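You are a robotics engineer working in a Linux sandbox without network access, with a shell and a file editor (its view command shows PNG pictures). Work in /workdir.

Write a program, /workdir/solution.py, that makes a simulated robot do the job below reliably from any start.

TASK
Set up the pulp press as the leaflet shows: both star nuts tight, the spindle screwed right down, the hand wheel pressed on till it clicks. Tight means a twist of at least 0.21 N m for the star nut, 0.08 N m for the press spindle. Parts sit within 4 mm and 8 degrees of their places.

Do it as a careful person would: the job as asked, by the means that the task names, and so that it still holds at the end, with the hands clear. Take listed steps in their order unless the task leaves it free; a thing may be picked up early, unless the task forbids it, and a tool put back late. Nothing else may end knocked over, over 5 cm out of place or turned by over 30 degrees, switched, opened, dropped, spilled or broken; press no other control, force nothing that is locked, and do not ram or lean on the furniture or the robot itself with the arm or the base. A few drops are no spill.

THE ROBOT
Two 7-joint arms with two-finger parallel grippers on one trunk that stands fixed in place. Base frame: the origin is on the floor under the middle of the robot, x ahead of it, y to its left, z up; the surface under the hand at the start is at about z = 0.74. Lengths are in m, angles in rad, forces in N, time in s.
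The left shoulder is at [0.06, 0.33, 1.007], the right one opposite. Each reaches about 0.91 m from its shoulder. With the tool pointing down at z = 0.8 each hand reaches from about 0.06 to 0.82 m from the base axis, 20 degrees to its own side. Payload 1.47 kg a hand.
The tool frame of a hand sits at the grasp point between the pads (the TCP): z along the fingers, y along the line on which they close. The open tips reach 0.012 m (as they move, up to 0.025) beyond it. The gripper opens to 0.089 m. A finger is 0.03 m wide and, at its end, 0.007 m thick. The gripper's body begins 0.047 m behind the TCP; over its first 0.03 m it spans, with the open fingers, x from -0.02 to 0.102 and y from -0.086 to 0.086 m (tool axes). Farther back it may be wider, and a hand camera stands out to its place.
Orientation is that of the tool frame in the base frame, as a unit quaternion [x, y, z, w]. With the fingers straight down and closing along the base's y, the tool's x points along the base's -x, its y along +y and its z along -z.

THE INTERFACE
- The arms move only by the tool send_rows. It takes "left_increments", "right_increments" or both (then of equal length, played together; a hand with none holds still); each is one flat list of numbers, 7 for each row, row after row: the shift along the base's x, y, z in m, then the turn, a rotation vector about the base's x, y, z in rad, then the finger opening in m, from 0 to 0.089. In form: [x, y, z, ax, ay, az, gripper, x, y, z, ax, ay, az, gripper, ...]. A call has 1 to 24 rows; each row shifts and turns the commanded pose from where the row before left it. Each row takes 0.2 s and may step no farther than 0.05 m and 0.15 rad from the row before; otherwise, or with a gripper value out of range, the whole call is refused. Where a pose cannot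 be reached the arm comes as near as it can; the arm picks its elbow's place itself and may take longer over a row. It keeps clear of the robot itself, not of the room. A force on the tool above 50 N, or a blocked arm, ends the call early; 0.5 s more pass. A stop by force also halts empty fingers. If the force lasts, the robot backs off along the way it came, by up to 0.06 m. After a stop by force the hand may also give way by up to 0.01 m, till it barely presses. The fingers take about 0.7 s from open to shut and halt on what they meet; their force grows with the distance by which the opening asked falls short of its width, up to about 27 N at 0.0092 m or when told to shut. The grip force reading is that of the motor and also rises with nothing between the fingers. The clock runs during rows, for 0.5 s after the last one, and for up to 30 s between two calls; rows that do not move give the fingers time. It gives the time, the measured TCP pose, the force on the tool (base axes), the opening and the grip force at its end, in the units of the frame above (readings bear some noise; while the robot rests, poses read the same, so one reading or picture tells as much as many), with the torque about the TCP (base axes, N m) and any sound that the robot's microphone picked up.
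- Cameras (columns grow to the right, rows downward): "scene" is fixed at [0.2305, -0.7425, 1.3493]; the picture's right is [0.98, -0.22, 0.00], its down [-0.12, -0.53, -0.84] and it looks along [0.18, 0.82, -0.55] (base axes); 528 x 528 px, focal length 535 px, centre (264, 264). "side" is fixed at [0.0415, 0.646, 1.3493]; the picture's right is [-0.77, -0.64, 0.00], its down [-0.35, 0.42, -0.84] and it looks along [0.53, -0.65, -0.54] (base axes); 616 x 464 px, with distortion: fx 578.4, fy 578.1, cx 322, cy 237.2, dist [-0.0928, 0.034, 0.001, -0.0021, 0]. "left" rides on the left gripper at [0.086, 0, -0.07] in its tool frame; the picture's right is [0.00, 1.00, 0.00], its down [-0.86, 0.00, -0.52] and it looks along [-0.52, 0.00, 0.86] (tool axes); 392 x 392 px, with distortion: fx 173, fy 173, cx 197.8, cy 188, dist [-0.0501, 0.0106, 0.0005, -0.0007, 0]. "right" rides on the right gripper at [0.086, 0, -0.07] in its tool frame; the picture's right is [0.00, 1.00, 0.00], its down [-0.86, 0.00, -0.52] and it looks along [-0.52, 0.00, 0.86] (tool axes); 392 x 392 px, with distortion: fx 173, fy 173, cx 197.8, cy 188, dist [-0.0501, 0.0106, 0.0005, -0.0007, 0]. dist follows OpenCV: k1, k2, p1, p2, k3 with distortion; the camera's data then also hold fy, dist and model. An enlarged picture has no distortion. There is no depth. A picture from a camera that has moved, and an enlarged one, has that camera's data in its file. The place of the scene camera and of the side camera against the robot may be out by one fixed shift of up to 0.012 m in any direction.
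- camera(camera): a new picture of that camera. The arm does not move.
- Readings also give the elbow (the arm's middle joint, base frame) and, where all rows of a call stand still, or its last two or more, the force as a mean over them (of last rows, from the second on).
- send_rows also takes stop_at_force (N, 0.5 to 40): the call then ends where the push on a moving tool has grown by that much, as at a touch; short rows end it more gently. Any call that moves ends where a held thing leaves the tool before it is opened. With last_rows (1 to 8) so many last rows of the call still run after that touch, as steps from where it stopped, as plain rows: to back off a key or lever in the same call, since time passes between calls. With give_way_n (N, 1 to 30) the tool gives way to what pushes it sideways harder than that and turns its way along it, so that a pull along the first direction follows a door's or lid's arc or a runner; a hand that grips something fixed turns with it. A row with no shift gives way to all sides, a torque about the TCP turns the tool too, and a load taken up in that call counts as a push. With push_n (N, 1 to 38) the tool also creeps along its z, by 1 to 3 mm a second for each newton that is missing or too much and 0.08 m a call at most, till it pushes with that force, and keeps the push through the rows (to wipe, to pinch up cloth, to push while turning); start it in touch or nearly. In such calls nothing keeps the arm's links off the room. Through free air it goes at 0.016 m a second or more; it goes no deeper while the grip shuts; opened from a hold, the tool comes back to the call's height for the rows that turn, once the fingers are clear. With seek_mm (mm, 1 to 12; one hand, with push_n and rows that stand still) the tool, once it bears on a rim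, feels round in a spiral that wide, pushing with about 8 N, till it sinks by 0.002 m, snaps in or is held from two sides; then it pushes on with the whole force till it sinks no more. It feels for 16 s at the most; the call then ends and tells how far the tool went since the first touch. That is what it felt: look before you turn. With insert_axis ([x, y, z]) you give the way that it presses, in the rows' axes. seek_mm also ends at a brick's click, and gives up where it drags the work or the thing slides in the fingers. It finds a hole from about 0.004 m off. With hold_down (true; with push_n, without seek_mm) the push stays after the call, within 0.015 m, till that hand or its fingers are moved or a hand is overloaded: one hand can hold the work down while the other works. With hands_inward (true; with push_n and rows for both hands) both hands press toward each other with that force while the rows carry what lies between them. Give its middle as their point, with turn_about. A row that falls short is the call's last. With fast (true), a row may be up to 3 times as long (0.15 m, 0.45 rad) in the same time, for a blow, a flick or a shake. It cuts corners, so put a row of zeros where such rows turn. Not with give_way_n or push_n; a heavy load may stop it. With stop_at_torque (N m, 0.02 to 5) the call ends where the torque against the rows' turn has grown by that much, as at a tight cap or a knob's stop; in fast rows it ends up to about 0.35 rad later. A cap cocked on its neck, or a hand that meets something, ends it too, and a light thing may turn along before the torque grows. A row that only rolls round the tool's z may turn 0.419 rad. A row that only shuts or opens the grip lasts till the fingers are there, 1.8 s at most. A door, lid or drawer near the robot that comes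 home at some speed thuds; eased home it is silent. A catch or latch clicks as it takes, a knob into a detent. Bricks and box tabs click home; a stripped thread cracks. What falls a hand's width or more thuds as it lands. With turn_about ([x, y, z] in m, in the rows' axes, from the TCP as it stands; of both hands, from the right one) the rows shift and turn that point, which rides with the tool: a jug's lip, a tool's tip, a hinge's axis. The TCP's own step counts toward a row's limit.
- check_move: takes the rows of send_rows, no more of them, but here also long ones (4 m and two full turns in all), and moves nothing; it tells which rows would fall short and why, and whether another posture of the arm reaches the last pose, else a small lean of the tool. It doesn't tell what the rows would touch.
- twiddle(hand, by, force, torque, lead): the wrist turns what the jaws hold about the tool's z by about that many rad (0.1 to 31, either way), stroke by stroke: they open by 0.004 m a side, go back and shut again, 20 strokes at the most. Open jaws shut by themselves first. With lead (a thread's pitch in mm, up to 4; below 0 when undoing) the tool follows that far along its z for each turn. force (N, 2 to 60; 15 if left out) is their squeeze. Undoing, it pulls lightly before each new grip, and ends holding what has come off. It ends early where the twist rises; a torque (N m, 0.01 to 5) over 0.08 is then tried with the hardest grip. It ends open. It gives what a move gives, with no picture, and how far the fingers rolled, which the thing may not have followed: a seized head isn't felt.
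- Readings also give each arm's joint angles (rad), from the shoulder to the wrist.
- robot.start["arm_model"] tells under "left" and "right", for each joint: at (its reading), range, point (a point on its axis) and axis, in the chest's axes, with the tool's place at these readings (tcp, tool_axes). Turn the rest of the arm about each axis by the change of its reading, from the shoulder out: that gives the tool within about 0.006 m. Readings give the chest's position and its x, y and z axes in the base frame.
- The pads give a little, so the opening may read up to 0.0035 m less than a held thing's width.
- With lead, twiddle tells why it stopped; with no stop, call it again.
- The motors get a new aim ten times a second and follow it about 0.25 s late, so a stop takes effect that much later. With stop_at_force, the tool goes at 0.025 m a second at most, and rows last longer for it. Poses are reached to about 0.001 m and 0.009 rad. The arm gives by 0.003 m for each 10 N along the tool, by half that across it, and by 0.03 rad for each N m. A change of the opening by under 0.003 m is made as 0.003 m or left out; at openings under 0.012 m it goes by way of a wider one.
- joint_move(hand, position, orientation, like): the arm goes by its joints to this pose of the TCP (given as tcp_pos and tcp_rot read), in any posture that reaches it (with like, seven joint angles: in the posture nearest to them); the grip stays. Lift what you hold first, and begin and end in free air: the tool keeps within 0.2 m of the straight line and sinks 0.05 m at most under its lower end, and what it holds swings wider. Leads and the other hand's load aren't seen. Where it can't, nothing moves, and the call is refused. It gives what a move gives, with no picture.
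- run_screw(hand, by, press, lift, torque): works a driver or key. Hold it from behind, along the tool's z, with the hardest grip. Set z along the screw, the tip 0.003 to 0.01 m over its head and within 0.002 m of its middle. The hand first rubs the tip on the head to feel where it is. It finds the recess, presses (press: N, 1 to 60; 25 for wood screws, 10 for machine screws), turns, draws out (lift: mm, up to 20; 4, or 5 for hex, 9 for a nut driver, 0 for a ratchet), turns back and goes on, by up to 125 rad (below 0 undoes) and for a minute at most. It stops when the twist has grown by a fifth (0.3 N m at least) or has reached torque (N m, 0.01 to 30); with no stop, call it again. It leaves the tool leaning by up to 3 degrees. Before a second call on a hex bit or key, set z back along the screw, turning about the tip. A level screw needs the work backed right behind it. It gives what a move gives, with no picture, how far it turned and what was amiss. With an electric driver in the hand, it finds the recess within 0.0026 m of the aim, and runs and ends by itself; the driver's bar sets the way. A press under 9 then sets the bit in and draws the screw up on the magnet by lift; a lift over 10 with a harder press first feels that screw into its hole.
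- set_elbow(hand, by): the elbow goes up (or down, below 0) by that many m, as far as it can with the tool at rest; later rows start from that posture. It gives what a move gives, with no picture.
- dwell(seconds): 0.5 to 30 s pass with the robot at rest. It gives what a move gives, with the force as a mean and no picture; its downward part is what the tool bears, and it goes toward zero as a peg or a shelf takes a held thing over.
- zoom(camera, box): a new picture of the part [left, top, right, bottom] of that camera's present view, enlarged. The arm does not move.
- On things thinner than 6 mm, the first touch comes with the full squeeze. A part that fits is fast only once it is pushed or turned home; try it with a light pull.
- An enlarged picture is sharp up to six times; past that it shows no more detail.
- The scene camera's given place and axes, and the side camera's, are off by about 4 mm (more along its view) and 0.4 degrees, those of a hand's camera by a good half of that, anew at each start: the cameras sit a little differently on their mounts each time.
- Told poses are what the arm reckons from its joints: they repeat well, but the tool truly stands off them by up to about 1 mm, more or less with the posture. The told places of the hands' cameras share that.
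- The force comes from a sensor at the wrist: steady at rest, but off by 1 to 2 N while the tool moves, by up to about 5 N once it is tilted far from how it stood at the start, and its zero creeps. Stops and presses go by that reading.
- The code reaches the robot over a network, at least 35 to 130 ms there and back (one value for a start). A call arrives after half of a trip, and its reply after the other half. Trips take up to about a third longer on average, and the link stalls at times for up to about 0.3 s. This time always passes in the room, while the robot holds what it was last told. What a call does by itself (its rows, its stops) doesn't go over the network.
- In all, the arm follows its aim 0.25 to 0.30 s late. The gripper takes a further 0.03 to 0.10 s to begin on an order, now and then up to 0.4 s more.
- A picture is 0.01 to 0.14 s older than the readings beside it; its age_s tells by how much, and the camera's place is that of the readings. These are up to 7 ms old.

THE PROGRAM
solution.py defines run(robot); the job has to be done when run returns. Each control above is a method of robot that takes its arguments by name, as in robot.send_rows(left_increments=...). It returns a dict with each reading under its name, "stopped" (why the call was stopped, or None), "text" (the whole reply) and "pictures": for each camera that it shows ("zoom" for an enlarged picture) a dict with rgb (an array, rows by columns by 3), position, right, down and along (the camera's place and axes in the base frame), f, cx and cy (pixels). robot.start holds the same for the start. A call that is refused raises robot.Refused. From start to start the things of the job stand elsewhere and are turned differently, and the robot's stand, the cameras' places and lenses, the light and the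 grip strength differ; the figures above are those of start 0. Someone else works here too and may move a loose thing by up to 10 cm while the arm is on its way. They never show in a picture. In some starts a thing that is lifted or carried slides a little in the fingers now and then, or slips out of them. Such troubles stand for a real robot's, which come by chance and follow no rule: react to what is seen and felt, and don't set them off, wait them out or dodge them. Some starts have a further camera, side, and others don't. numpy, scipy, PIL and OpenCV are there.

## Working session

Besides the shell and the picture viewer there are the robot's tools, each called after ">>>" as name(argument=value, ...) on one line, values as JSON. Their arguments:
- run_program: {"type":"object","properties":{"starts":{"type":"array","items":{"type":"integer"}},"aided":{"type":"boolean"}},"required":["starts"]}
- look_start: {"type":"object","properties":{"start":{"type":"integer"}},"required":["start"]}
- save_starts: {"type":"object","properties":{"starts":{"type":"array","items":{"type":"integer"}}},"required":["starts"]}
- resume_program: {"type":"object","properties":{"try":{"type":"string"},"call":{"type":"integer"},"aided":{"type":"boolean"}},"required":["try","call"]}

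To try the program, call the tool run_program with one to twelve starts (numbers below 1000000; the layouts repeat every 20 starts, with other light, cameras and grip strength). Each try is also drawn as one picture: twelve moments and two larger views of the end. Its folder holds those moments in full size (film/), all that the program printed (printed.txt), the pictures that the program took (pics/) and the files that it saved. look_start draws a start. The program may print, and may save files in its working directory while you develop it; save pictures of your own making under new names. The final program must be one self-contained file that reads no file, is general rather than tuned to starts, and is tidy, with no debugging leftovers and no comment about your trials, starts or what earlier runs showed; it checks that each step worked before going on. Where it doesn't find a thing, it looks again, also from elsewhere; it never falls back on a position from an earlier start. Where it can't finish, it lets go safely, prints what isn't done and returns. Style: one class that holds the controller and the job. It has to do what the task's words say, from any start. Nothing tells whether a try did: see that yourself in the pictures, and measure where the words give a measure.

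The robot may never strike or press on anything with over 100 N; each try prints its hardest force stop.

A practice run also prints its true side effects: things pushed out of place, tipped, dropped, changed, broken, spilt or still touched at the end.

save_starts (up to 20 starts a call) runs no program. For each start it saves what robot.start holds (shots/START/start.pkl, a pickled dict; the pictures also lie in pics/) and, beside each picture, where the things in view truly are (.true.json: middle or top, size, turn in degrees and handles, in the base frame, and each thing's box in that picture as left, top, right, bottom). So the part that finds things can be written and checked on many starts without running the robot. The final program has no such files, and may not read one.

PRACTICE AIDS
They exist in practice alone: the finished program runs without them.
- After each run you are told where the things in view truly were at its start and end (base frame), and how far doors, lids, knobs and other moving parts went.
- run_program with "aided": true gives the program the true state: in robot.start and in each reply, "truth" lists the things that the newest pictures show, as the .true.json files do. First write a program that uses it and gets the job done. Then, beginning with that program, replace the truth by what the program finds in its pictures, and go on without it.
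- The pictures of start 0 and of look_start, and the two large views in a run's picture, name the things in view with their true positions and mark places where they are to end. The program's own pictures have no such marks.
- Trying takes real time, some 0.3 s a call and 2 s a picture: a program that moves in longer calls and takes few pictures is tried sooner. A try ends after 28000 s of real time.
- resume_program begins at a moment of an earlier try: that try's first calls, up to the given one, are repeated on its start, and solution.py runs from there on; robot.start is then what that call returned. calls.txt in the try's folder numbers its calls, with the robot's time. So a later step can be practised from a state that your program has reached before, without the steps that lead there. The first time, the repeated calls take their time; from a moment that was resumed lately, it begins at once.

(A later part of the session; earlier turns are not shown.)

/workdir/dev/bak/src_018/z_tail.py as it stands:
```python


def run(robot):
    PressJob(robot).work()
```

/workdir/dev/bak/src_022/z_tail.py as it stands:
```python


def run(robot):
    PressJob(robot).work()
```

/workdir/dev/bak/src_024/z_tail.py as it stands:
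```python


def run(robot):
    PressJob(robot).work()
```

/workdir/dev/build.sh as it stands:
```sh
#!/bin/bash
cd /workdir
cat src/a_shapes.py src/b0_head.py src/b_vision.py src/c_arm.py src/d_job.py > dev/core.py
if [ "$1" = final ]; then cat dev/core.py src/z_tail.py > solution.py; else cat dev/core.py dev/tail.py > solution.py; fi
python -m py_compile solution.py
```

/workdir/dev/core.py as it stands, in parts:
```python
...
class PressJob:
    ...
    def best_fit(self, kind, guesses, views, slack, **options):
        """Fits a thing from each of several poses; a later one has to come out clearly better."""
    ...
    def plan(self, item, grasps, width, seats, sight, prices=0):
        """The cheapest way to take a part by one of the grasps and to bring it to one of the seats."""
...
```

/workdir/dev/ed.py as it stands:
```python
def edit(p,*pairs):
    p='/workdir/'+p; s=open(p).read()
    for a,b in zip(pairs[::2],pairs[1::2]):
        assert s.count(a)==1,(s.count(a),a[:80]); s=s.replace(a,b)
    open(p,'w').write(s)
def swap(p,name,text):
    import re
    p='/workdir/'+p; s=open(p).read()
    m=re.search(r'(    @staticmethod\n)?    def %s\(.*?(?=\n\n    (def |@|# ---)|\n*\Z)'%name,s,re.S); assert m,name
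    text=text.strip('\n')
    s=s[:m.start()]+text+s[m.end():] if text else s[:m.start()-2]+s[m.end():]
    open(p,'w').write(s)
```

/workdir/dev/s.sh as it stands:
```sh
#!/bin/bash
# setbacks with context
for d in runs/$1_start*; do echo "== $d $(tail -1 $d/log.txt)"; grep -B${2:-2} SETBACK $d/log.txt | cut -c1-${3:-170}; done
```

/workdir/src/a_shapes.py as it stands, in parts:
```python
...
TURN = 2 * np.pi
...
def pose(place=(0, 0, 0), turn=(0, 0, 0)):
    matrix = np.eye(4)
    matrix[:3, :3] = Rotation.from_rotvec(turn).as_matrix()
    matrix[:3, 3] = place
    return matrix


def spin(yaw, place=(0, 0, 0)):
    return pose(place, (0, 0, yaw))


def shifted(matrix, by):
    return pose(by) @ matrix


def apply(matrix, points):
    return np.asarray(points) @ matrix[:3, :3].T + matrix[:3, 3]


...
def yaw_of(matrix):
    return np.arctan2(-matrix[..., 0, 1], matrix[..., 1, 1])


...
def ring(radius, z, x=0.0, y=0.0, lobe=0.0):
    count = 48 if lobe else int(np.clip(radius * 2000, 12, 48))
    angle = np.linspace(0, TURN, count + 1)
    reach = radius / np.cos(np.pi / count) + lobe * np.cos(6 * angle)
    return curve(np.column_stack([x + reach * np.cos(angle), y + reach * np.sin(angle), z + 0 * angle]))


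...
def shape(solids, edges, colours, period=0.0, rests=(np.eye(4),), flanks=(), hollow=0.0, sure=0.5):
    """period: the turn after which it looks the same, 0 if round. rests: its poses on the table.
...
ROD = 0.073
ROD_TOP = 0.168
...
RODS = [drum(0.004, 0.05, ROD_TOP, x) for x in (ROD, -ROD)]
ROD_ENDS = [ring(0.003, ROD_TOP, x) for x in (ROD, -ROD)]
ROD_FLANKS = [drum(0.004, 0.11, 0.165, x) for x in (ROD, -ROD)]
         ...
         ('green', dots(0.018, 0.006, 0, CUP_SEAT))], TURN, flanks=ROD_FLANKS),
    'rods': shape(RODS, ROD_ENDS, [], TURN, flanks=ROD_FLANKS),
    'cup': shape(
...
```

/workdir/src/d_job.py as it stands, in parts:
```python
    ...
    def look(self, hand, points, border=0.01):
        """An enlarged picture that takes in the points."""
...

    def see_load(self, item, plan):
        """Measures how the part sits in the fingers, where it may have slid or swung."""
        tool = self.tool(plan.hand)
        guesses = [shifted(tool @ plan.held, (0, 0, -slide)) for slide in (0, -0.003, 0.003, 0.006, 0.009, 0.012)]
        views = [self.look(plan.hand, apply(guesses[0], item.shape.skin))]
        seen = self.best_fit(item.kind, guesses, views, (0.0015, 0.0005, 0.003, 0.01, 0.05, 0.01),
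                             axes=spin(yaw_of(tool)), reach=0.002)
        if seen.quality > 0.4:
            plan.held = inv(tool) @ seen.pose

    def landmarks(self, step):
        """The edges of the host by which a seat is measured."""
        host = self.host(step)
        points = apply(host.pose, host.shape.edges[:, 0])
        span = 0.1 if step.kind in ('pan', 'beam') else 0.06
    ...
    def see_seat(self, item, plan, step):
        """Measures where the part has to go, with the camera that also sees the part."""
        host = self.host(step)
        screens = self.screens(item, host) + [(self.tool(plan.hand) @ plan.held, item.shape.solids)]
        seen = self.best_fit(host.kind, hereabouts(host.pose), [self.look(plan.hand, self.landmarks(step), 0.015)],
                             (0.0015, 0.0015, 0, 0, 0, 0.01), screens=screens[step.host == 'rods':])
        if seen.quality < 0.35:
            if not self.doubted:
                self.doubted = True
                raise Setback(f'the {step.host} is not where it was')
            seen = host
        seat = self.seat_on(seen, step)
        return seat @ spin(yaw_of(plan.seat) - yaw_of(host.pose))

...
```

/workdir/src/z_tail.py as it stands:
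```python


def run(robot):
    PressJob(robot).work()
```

```bash
cd /workdir/dev; cat > e6.py <<'E'
from ed import *
edit('src/a_shapes.py',"'rods': shape(RODS, ROD_ENDS, [], TURN, flanks=ROD_FLANKS),","'rods': shape(RODS, ROD_ENDS + [ring(0.0039, ROD_TOP - 0.0009, x) for x in (ROD, -ROD)], [], TURN,\n                  flanks=ROD_FLANKS),")
swap('src/d_job.py','see_load','''
    def see_load(self, item, plan):
        """Measures how the part sits in the fingers, where it may have slid or swung."""
        tool = self.tool(plan.hand)
        believed, axes = tool @ plan.held, spin(yaw_of(tool))
        hinge = axes[:3, 1] @ believed[:3, :3]
        guesses = [shifted(believed, (0, 0, -slide)) @ pose(turn=hinge * swing)
                   for slide in (0, -0.003, 0.003, 0.006, 0.009, 0.012)
                   for swing in ((0, 0.12, -0.12) if item.kind == 'spindle' else (0,))]
        seen = self.best_fit(item.kind, guesses, [self.look(plan.hand, apply(believed, item.shape.skin))],
                             (0.0015, 0.0005, 0.003, 0.01, 0.06, 0.01), axes=axes, reach=0.002)
        if seen.quality > 0.4:
            plan.held = inv(tool) @ seen.pose
''')
edit('src/d_job.py',"f'the {step.host} is not where it was'","f'the seat of the {item.kind} is not where it was'")
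E
python e6.py; ./build.sh
```

```text
(no output)
```

>>> run_program(starts=[21,27,28,30,31,19,22,23], aided=true)

```text
start 21: the program ran to its end; ended at 1107 s after 692 calls; force stops 0; side effects: none; picture: runs/025_start21/film.png
truly, at the start (base frame, m): press stand middle [0.436, 0.072, 0.824], turned -90.0 degrees; catch cup middle [0.259, 0.295, 0.76], turned -167.0 degrees; spouted pan middle [0.525, 0.266, 0.752], turned 33.0 degrees; pulp basket middle [0.356, 0.277, 0.77], turned -82.0 degrees; pressing plate middle [0.249, 0.204, 0.755], turned -72.0 degrees; press column middle [0.554, -0.069, 0.793], turned -72.0 degrees; press column middle [0.497, -0.088, 0.793], turned -72.0 degrees; press beam middle [0.261, 0.028, 0.749], turned -100.0 degrees; star nut middle [0.342, -0.117, 0.749], turned 87.0 degrees; star nut middle [0.263, -0.103, 0.749], turned 96.0 degrees; press spindle middle [0.424, -0.034, 0.752], turned 75.0 degrees; hand wheel middle [0.452, -0.217, 0.748], turned -29.0 degrees; kale shot bottle middle [0.33, -0.295, 0.78], turned -95.0 degrees; ginger shot bottle middle [0.41, -0.295, 0.78], turned -85.0 degrees; peg board middle [0.497, -0.088, 0.76], turned -72.0 degrees; beet shot bottle middle [0.49, -0.295, 0.78], turned -75.0 degrees
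truly, at the end (base frame, m): press stand middle [0.436, 0.072, 0.824], turned -90.0 degrees; catch cup middle [0.379, 0.07, 0.765], turned 26.0 degrees; spouted pan middle [0.451, 0.072, 0.802], turned -88.0 degrees; pulp basket middle [0.467, 0.072, 0.824], turned 3.0 degrees; pressing plate middle [0.467, 0.072, 0.849], turned -100.0 degrees; press column middle [0.465, 0.145, 0.833], turned 158.0 degrees; press column middle [0.465, -0.001, 0.833], turned -40.0 degrees; press beam middle [0.466, 0.072, 0.885], turned -90.0 degrees; star nut middle [0.465, -0.001, 0.901], turned 8.0 degrees; star nut middle [0.465, 0.145, 0.901], turned 100.0 degrees; press spindle middle [0.466, 0.072, 0.898], turned -56.0 degrees; hand wheel middle [0.466, 0.072, 0.927], turned -89.0 degrees; carrot shot bottle middle [0.33, -0.37, 0.78], turned -100.0 degrees; kale shot bottle middle [0.33, -0.295, 0.78], turned -95.0 degrees; pear shot bottle middle [0.41, -0.37, 0.78], turned -90.0 degrees; shot rack middle [0.42, -0.53, 0.757], turned -90.0 degrees
basket: the left hand did not get there (stopped in row 4 (left hand): the held thing left the tool; the commanded pose is now the measured one)
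The press is set up.

start 27: the program ran to its end; ended at 1186 s after 726 calls; force stops 0; side effects: none; picture: runs/025_start27/film.png
truly, at the start (base frame, m): press stand middle [0.551, 0.079, 0.824], turned -91.0 degrees; catch cup middle [0.371, 0.306, 0.76], turned -124.0 degrees; spouted pan middle [0.611, 0.279, 0.752], turned 84.0 degrees; pulp basket middle [0.475, 0.253, 0.77], turned -93.0 degrees; pressing plate middle [0.358, 0.2, 0.755], turned -88.0 degrees; press column middle [0.645, -0.14, 0.793], turned -108.0 degrees; press column middle [0.589, -0.121, 0.793], turned -108.0 degrees; press beam middle [0.346, 0.055, 0.749], turned -98.0 degrees; star nut middle [0.454, -0.1, 0.749], turned 165.0 degrees; star nut middle [0.351, -0.113, 0.749], turned 70.0 degrees; press spindle middle [0.555, -0.049, 0.752], turned 86.0 degrees; hand wheel middle [0.392, -0.208, 0.748], turned 23.0 degrees; peg board middle [0.589, -0.121, 0.76], turned -108.0 degrees; kale shot bottle middle [0.43, -0.295, 0.78], turned -95.0 degrees; ginger shot bottle middle [0.51, -0.295, 0.78], turned -85.0 degrees; beet shot bottle middle [0.59, -0.295, 0.78], turned -75.0 degrees
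truly, at the end (base frame, m): press stand middle [0.55, 0.079, 0.824], turned -92.0 degrees; catch cup middle [0.495, 0.081, 0.765], turned -97.0 degrees; spouted pan middle [0.566, 0.078, 0.802], turned -93.0 degrees; pulp basket middle [0.581, 0.078, 0.824], turned -35.0 degrees; pressing plate middle [0.582, 0.079, 0.849], turned 91.0 degrees; press column middle [0.582, 0.151, 0.833], turned -66.0 degrees; press column middle [0.578, 0.005, 0.833], turned -35.0 degrees; press beam middle [0.58, 0.078, 0.885], turned 88.0 degrees; star nut middle [0.581, 0.151, 0.901], turned 65.0 degrees; star nut middle [0.578, 0.005, 0.901], turned -143.0 degrees; press spindle middle [0.58, 0.078, 0.898], turned -140.0 degrees; hand wheel middle [0.58, 0.078, 0.927], turned 5.0 degrees; carrot shot bottle middle [0.43, -0.37, 0.78], turned -100.0 degrees; kale shot bottle middle [0.43, -0.295, 0.78], turned -95.0 degrees; pear shot bottle middle [0.51, -0.37, 0.78], turned -90.0 degrees; shot rack middle [0.52, -0.53, 0.757], turned -90.0 degrees
wheel: the right hand does not hold the part
The press is set up.

start 28: the program ran to its end; ended at 1147 s after 684 calls; force stops 0; side effects: none; picture: runs/025_start28/film.png
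truly, at the start (base frame, m): press stand middle [0.517, 0.023, 0.824], turned -101.0 degrees; catch cup middle [0.303, 0.252, 0.76], turned -141.0 degrees; spouted pan middle [0.579, 0.228, 0.752], turned 175.0 degrees; pulp basket middle [0.405, 0.237, 0.77], turned -89.0 degrees; pressing plate middle [0.285, 0.161, 0.755], turned 96.0 degrees; press column middle [0.605, -0.162, 0.793], turned -101.0 degrees; press column middle [0.546, -0.151, 0.793], turned -101.0 degrees; press beam middle [0.301, -0.032, 0.749], turned -104.0 degrees; star nut middle [0.406, -0.115, 0.749], turned 89.0 degrees; star nut middle [0.407, -0.289, 0.749], turned 101.0 degrees; press spindle middle [0.508, -0.108, 0.755], turned 67.0 degrees; hand wheel middle [0.36, -0.223, 0.748], turned -91.0 degrees; kale shot bottle middle [0.38, -0.345, 0.78], turned -95.0 degrees; ginger shot bottle middle [0.46, -0.345, 0.78], turned -85.0 degrees; beet shot bottle middle [0.54, -0.345, 0.78], turned -75.0 degrees; peg board middle [0.546, -0.151, 0.76], turned -101.0 degrees
truly, at the end (base frame, m): press stand middle [0.517, 0.023, 0.824], turned -101.0 degrees; catch cup middle [0.463, 0.034, 0.765], turned -108.0 degrees; spouted pan middle [0.532, 0.02, 0.802], turned -103.0 degrees; pulp basket middle [0.547, 0.017, 0.824], turned 34.0 degrees; pressing plate middle [0.548, 0.016, 0.849], turned -21.0 degrees; press column middle [0.532, -0.054, 0.833], turned -23.0 degrees; press column middle [0.56, 0.089, 0.833], turned -130.0 degrees; press beam middle [0.546, 0.017, 0.885], turned -101.0 degrees; star nut middle [0.531, -0.054, 0.901], turned 145.0 degrees; star nut middle [0.56, 0.089, 0.901], turned -110.0 degrees; press spindle middle [0.546, 0.017, 0.898], turned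 -56.0 degrees; hand wheel middle [0.546, 0.017, 0.927], turned 77.0 degrees; carrot shot bottle middle [0.38, -0.42, 0.78], turned -100.0 degrees; kale shot bottle middle [0.38, -0.345, 0.78], turned -95.0 degrees; pear shot bottle middle [0.46, -0.42, 0.78], turned -90.0 degrees; ginger shot bottle middle [0.46, -0.345, 0.78], turned -85.0 degrees
The press is set up.

start 30: the program ran to its end; ended at 1181 s after 733 calls; force stops 0; side effects: none; picture: runs/025_start30/film.png
truly, at the start (base frame, m): press stand middle [0.436, 0.043, 0.824], turned 8.0 degrees; catch cup middle [0.591, 0.116, 0.76], turned 89.0 degrees; spouted pan middle [0.472, 0.235, 0.752], turned -169.0 degrees; pulp basket middle [0.355, 0.22, 0.77], turned -90.0 degrees; pressing plate middle [0.245, 0.149, 0.755], turned 176.0 degrees; press column middle [0.525, -0.145, 0.793], turned -90.0 degrees; press column middle [0.465, -0.145, 0.793], turned -90.0 degrees; press beam middle [0.238, -0.024, 0.749], turned -77.0 degrees; star nut middle [0.329, -0.112, 0.749], turned -177.0 degrees; star nut middle [0.321, -0.194, 0.749], turned 162.0 degrees; press spindle middle [0.5, -0.077, 0.752], turned 59.0 degrees; hand wheel middle [0.463, -0.259, 0.748], turned 100.0 degrees; beet shot bottle middle [0.49, -0.345, 0.78], turned -75.0 degrees; berry shot bottle middle [0.49, -0.42, 0.78], turned -80.0 degrees; ginger shot bottle middle [0.41, -0.345, 0.78], turned -85.0 degrees; pear shot bottle middle [0.41, -0.42, 0.78], turned -90.0 degrees
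truly, at the end (base frame, m): press stand middle [0.436, 0.044, 0.824], turned 8.0 degrees; catch cup middle [0.444, -0.013, 0.765], turned -39.0 degrees; spouted pan middle [0.435, 0.058, 0.802], turned 7.0 degrees; pulp basket middle [0.433, 0.073, 0.824], turned -144.0 degrees; pressing plate middle [0.433, 0.074, 0.849], turned -118.0 degrees; press column middle [0.36, 0.063, 0.833], turned 171.0 degrees; press column middle [0.504, 0.083, 0.833], turned -127.0 degrees; press beam middle [0.432, 0.072, 0.885], turned 7.0 degrees; star nut middle [0.36, 0.063, 0.901], turned 111.0 degrees; star nut middle [0.504, 0.082, 0.901], turned 107.0 degrees; press spindle middle [0.432, 0.072, 0.898], turned -64.0 degrees; hand wheel middle [0.432, 0.072, 0.927], turned -13.0 degrees; carrot shot bottle middle [0.33, -0.42, 0.78], turned -100.0 degrees; kale shot bottle middle [0.33, -0.345, 0.78], turned -95.0 degrees; pear shot bottle middle [0.41, -0.42, 0.78], turned -90.0 degrees; ginger shot bottle middle [0.41, -0.345, 0.78], turned -85.0 degrees
pan: the pan does not sit as it should
pan: the pan does not sit as it should
The press is set up.

start 31: the program ran to its end; ended at 1144 s after 725 calls; force stops 0; side effects: none; picture: runs/025_start31/film.png
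truly, at the start (base frame, m): press stand middle [0.453, -0.08, 0.824], turned -90.0 degrees; catch cup middle [0.284, 0.097, 0.76], turned -14.0 degrees; spouted pan middle [0.559, 0.115, 0.752], turned 32.0 degrees; pulp basket middle [0.411, 0.088, 0.77], turned -90.0 degrees; pressing plate middle [0.608, -0.05, 0.755], turned 114.0 degrees; press column middle [0.611, -0.246, 0.793], turned -91.0 degrees; press column middle [0.551, -0.245, 0.793], turned -91.0 degrees; press beam middle [0.304, -0.04, 0.749], turned 104.0 degrees; star nut middle [0.368, -0.231, 0.749], turned 77.0 degrees; star nut middle [0.291, -0.256, 0.749], turned -79.0 degrees; press spindle middle [0.529, -0.194, 0.752], turned 80.0 degrees; hand wheel middle [0.387, -0.318, 0.748], turned -173.0 degrees; ginger shot bottle middle [0.46, -0.445, 0.78], turned -85.0 degrees; kale shot bottle middle [0.38, -0.445, 0.78], turned -95.0 degrees; peg board middle [0.551, -0.245, 0.76], turned -91.0 degrees; beet shot bottle middle [0.54, -0.445, 0.78], turned -75.0 degrees
truly, at the end (base frame, m): press stand middle [0.453, -0.08, 0.824], turned -90.0 degrees; catch cup middle [0.396, -0.08, 0.765], turned -150.0 degrees; spouted pan middle [0.468, -0.081, 0.802], turned -89.0 degrees; pulp basket middle [0.483, -0.081, 0.824], turned 60.0 degrees; pressing plate middle [0.483, -0.08, 0.849], turned 68.0 degrees; press column middle [0.483, -0.007, 0.833], turned -106.0 degrees; press column middle [0.482, -0.153, 0.833], turned -31.0 degrees; press beam middle [0.482, -0.079, 0.885], turned 89.0 degrees; star nut middle [0.482, -0.007, 0.901], turned 65.0 degrees; star nut middle [0.482, -0.153, 0.901], turned -83.0 degrees; press spindle middle [0.482, -0.079, 0.898], turned 57.0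 degrees; hand wheel middle [0.482, -0.079, 0.927], turned -143.0 degrees; kale shot bottle middle [0.38, -0.445, 0.78], turned -95.0 degrees; carrot shot bottle middle [0.38, -0.52, 0.78], turned -100.0 degrees; ginger shot bottle middle [0.46, -0.445, 0.78], turned -85.0 degrees; pear shot bottle middle [0.46, -0.52, 0.78], turned -90.0 degrees
nut: the right hand does not hold the part
The press is set up.

start 19: the program ran to its end; ended at 1117 s after 701 calls; force stops 0; side effects: none; picture: runs/025_start19/film.png
truly, at the start (base frame, m): press stand middle [0.382, 0.113, 0.824], turned -95.0 degrees; catch cup middle [0.229, 0.371, 0.76], turned -105.0 degrees; spouted pan middle [0.469, 0.29, 0.752], turned -100.0 degrees; pulp basket middle [0.334, 0.363, 0.77], turned -88.0 degrees; pressing plate middle [0.238, 0.268, 0.755], turned -96.0 degrees; press column middle [0.513, -0.074, 0.793], turned -105.0 degrees; press column middle [0.455, -0.058, 0.793], turned -105.0 degrees; press beam middle [0.24, 0.065, 0.749], turned -85.0 degrees; star nut middle [0.319, -0.017, 0.749], turned 87.0 degrees; star nut middle [0.254, -0.068, 0.749], turned -18.0 degrees; press spindle middle [0.369, -0.115, 0.752], turned 44.0 degrees; hand wheel middle [0.412, -0.163, 0.748], turned -95.0 degrees; peg board middle [0.455, -0.058, 0.76], turned -105.0 degrees; pulp press leaflet middle [0.705, -0.001, 0.873], turned -94.0 degrees; beet shot bottle middle [0.49, -0.245, 0.78], turned -75.0 degrees; ginger shot bottle middle [0.41, -0.245, 0.78], turned -85.0 degrees
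truly, at the end (base frame, m): press stand middle [0.382, 0.113, 0.824], turned -95.0 degrees; catch cup middle [0.327, 0.12, 0.765], turned 98.0 degrees; spouted pan middle [0.397, 0.111, 0.802], turned -94.0 degrees; pulp basket middle [0.414, 0.11, 0.824], turned 42.0 degrees; pressing plate middle [0.415, 0.109, 0.849], turned -129.0 degrees; press column middle [0.404, 0.038, 0.833], turned -134.0 degrees; press column middle [0.419, 0.183, 0.833], turned -20.0 degrees; press beam middle [0.412, 0.111, 0.885], turned -95.0 degrees; star nut middle [0.404, 0.038, 0.901], turned 119.0 degrees; star nut middle [0.418, 0.183, 0.901], turned -87.0 degrees; press spindle middle [0.412, 0.111, 0.898], turned -163.0 degrees; hand wheel middle [0.412, 0.111, 0.927], turned 142.0 degrees; carrot shot bottle middle [0.33, -0.32, 0.78], turned -100.0 degrees; shot rack middle [0.42, -0.48, 0.757], turned -90.0 degrees; pear shot bottle middle [0.41, -0.32, 0.78], turned -90.0 degrees; kale shot bottle middle [0.33, -0.245, 0.78], turned -95.0 degrees
basket: the left hand did not get there (stopped in row 11 (left hand): the force on the tool changed by as much as was asked; the commanded pose now lies on the row's line, as far along as the tool got)
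The press is set up.

start 22: the program ran to its end; ended at 1073 s after 678 calls; force stops 0; side effects: none; picture: runs/025_start22/film.png
truly, at the start (base frame, m): press stand middle [0.438, 0.065, 0.824], turned -84.0 degrees; catch cup middle [0.24, 0.311, 0.76], turned -101.0 degrees; spouted pan middle [0.604, 0.292, 0.752], turned 101.0 degrees; pulp basket middle [0.381, 0.275, 0.77], turned -99.0 degrees; pressing plate middle [0.246, 0.194, 0.755], turned -96.0 degrees; press column middle [0.55, -0.112, 0.793], turned -102.0 degrees; press column middle [0.492, -0.099, 0.793], turned -102.0 degrees; press beam middle [0.267, 0.05, 0.749], turned -65.0 degrees; star nut middle [0.316, -0.115, 0.749], turned -161.0 degrees; star nut middle [0.262, -0.103, 0.749], turned 83.0 degrees; press spindle middle [0.433, -0.087, 0.783], turned 78.0 degrees; hand wheel middle [0.348, -0.219, 0.748], turned 6.0 degrees; peg board middle [0.492, -0.099, 0.76], turned -102.0 degrees; ginger shot bottle middle [0.41, -0.295, 0.78], turned -85.0 degrees; beet shot bottle middle [0.49, -0.295, 0.78], turned -75.0 degrees; kale shot bottle middle [0.33, -0.295, 0.78], turned -95.0 degrees
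truly, at the end (base frame, m): press stand middle [0.439, 0.065, 0.824], turned -84.0 degrees; catch cup middle [0.381, 0.058, 0.765], turned 130.0 degrees; spouted pan middle [0.453, 0.067, 0.802], turned -85.0 degrees; pulp basket middle [0.468, 0.068, 0.824], turned -138.0 degrees; pressing plate middle [0.468, 0.068, 0.849], turned -89.0 degrees; press column middle [0.474, -0.005, 0.833], turned 74.0 degrees; press column middle [0.46, 0.141, 0.833], turned -128.0 degrees; press beam middle [0.468, 0.069, 0.885], turned -84.0 degrees; star nut middle [0.475, -0.004, 0.901], turned 104.0 degrees; star nut middle [0.46, 0.141, 0.901], turned 42.0 degrees; press spindle middle [0.468, 0.069, 0.898], turned -23.0 degrees; hand wheel middle [0.468, 0.069, 0.927], turned -124.0 degrees; carrot shot bottle middle [0.33, -0.37, 0.78], turned -100.0 degrees; kale shot bottle middle [0.33, -0.295, 0.78], turned -95.0 degrees; pear shot bottle middle [0.41, -0.37, 0.78], turned -90.0 degrees; shot rack middle [0.42, -0.53, 0.757], turned -90.0 degrees
pan: the left hand did not get there (stopped in row 6 (left hand): the held thing left the tool; the commanded pose is now the measured one)
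The press is set up.

start 23: the program ran to its end; ended at 1035 s after 654 calls; force stops 0; side effects: none; picture: runs/025_start23/film.png
truly, at the start (base frame, m): press stand middle [0.534, 0.04, 0.824], turned 21.0 degrees; catch cup middle [0.313, 0.241, 0.76], turned -88.0 degrees; spouted pan middle [0.589, 0.258, 0.752], turned 117.0 degrees; pulp basket middle [0.42, 0.252, 0.77], turned -128.0 degrees; pressing plate middle [0.302, 0.154, 0.755], turned -86.0 degrees; press column middle [0.542, -0.119, 0.793], turned -78.0 degrees; press column middle [0.484, -0.131, 0.793], turned -78.0 degrees; press beam middle [0.285, -0.001, 0.749], turned -97.0 degrees; star nut middle [0.349, 0.079, 0.749], turned -56.0 degrees; star nut middle [0.354, -0.104, 0.749], turned 113.0 degrees; press spindle middle [0.425, -0.144, 0.783], turned 102.0 degrees; hand wheel middle [0.432, -0.242, 0.748], turned 62.0 degrees; peg board middle [0.484, -0.131, 0.76], turned -78.0 degrees; ginger shot bottle middle [0.46, -0.345, 0.78], turned -85.0 degrees; kale shot bottle middle [0.38, -0.345, 0.78], turned -95.0 degrees; beet shot bottle middle [0.54, -0.345, 0.78], turned -75.0 degrees
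truly, at the end (base frame, m): press stand middle [0.534, 0.04, 0.824], turned 21.0 degrees; catch cup middle [0.555, -0.013, 0.765], turned 158.0 degrees; spouted pan middle [0.529, 0.054, 0.802], turned 20.0 degrees; pulp basket middle [0.525, 0.067, 0.824], turned -61.0 degrees; pressing plate middle [0.525, 0.067, 0.849], turned -64.0 degrees; press column middle [0.456, 0.042, 0.833], turned -55.0 degrees; press column middle [0.592, 0.094, 0.833], turned 78.0 degrees; press beam middle [0.524, 0.067, 0.885], turned 21.0 degrees; star nut middle [0.455, 0.041, 0.901], turned -94.0 degrees; star nut middle [0.592, 0.093, 0.901], turned 174.0 degrees; press spindle middle [0.524, 0.067, 0.898], turned -29.0 degrees; hand wheel middle [0.524, 0.067, 0.927], turned -82.0 degrees; carrot shot bottle middle [0.38, -0.42, 0.78], turned -100.0 degrees; kale shot bottle middle [0.38, -0.345, 0.78], turned -95.0 degrees; pear shot bottle middle [0.46, -0.42, 0.78], turned -90.0 degrees; ginger shot bottle middle [0.46, -0.345, 0.78], turned -85.0 degrees
The press is set up.
```

```bash
cd /workdir && ls && ls src dev && wc -l src/*.py && cat dev/build.sh && dev/s.sh 025 | head -100
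```

```text
__pycache__
dev
pics
runs
shots
solution.py
src
start0
dev:
a.png
b.png
bak
base.py
base_dev.py
build.sh
cache.py
cal.pkl
collect.py
core.py
ds.py
e0.pkl
e1.py
e2.py
e3.py
e4.py
e5.py
e6.py
ed.py
lay.py
m.py
m_left.png
m_right.png
m_scene.png
m_side.png
metro.py
mont.py
o1.py
o1.txt
o10.py
o11.py
o12.py
o2.py
o2.txt
o3.py
o4.py
o5.py
o6.py
o7.py
o8.py
o9.py
o9a.txt
o9b.txt
off.py
p1.py
p2.py
pk.py
qL.pkl
rect.py
s.sh
show.py
st.py
t1.py
t10.py
t11.py
t2.py
t3.py
t4.py
t5.py
t6.py
t7.py
t8.py
t9.py
tail.py
topple.py
vt.py
worlds0.pkl
worlds1.pkl

src:
a_shapes.py
b0_head.py
b_vision.py
c_arm.py
d_job.py
z_tail.py
  380 src/a_shapes.py
   37 src/b0_head.py
  290 src/b_vision.py
  278 src/c_arm.py
  518 src/d_job.py
    4 src/z_tail.py
 1507 total
#!/bin/bash
cd /workdir
cat src/a_shapes.py src/b0_head.py src/b_vision.py src/c_arm.py src/d_job.py > dev/core.py
if [ "$1" = final ]; then cat dev/core.py src/z_tail.py > solution.py; else cat dev/core.py dev/tail.py > solution.py; fi
python -m py_compile solution.py
== runs/025_start19 [701 1117] END real 1650
[140 224]     send_rows {'stop_at_force': 10} ["stopped in row 11 (left hand): 
[140 224]   width 0.0888
[140 224] SETBACK the left hand did not get there (stopped in row 11 (left hand): the force on the tool chan
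== runs/025_start21 [692 1107] END real 1632
[146 228]   width 0.0792
[148 232]     send_rows {} ['heard: thud', 'stopped in row 4 (left hand): the held thing left the tool
[148 232] SETBACK the left hand did not get there (stopped in row 4 (left hand): the held thing left the too
== runs/025_start22 [678 1073] END real 1571
[116 185]   width 0.0052
[117 187]     send_rows {} ['stopped in row 6 (left hand): the held thing left the tool
[117 187] SETBACK the left hand did not get there (stopped in row 6 (left hand): the held thing left the too
== runs/025_start23 [654 1035] END real 1540
== runs/025_start27 [726 1186] END real 1730
[654 1082] last wheel q 0.95 [ 0.3919 -0.2101  0.74  ] d [ 0.1 -0.9  0. ] rot [ 0.  0. -0.] off [-0.1 -2.1  0. ] tilt 0
[658 1088]   width 0.052
[658 1088] SETBACK the right hand does not hold the part
== runs/025_start28 [684 1147] END real 1671
== runs/025_start30 [733 1181] END real 1746
[127 208] lower True [] miss [ 1.5 -0.7  0.7] F [-0.3, 0.6, 1.3]
[135 218] check pan q 0.91 [0.4315 0.0716 0.7937] d [ 0.7 -0.7  3.7] rot [-3.6 -1.   1.8] off [-1.2 -0.4  0.6] tilt 4
[135 218] SETBACK the pan does not sit as it should
--
[164 254] lower True [] miss [1.3 0.1 0.5] F [-0.1, 0.5, 1.6]
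[172 264] check pan q 0.88 [0.4323 0.0726 0.7934] d [1.  0.4 3.4] rot [-3.5 -0.9  0.5] off [-1.8 -0.5  0.3] tilt 4
[172 264] SETBACK the pan does not sit as it should
== runs/025_start31 [725 1144] END real 1736
[283 424] last nut q 1.00 [ 0.2894 -0.2562  0.74  ] d [-0.3 -0.3  0. ] rot [0.  0.  0.7] off [-1.6 -0.2  0. ] tilt 0
[287 430]   width 0.0248
[287 430] SETBACK the right hand does not hold the part
```

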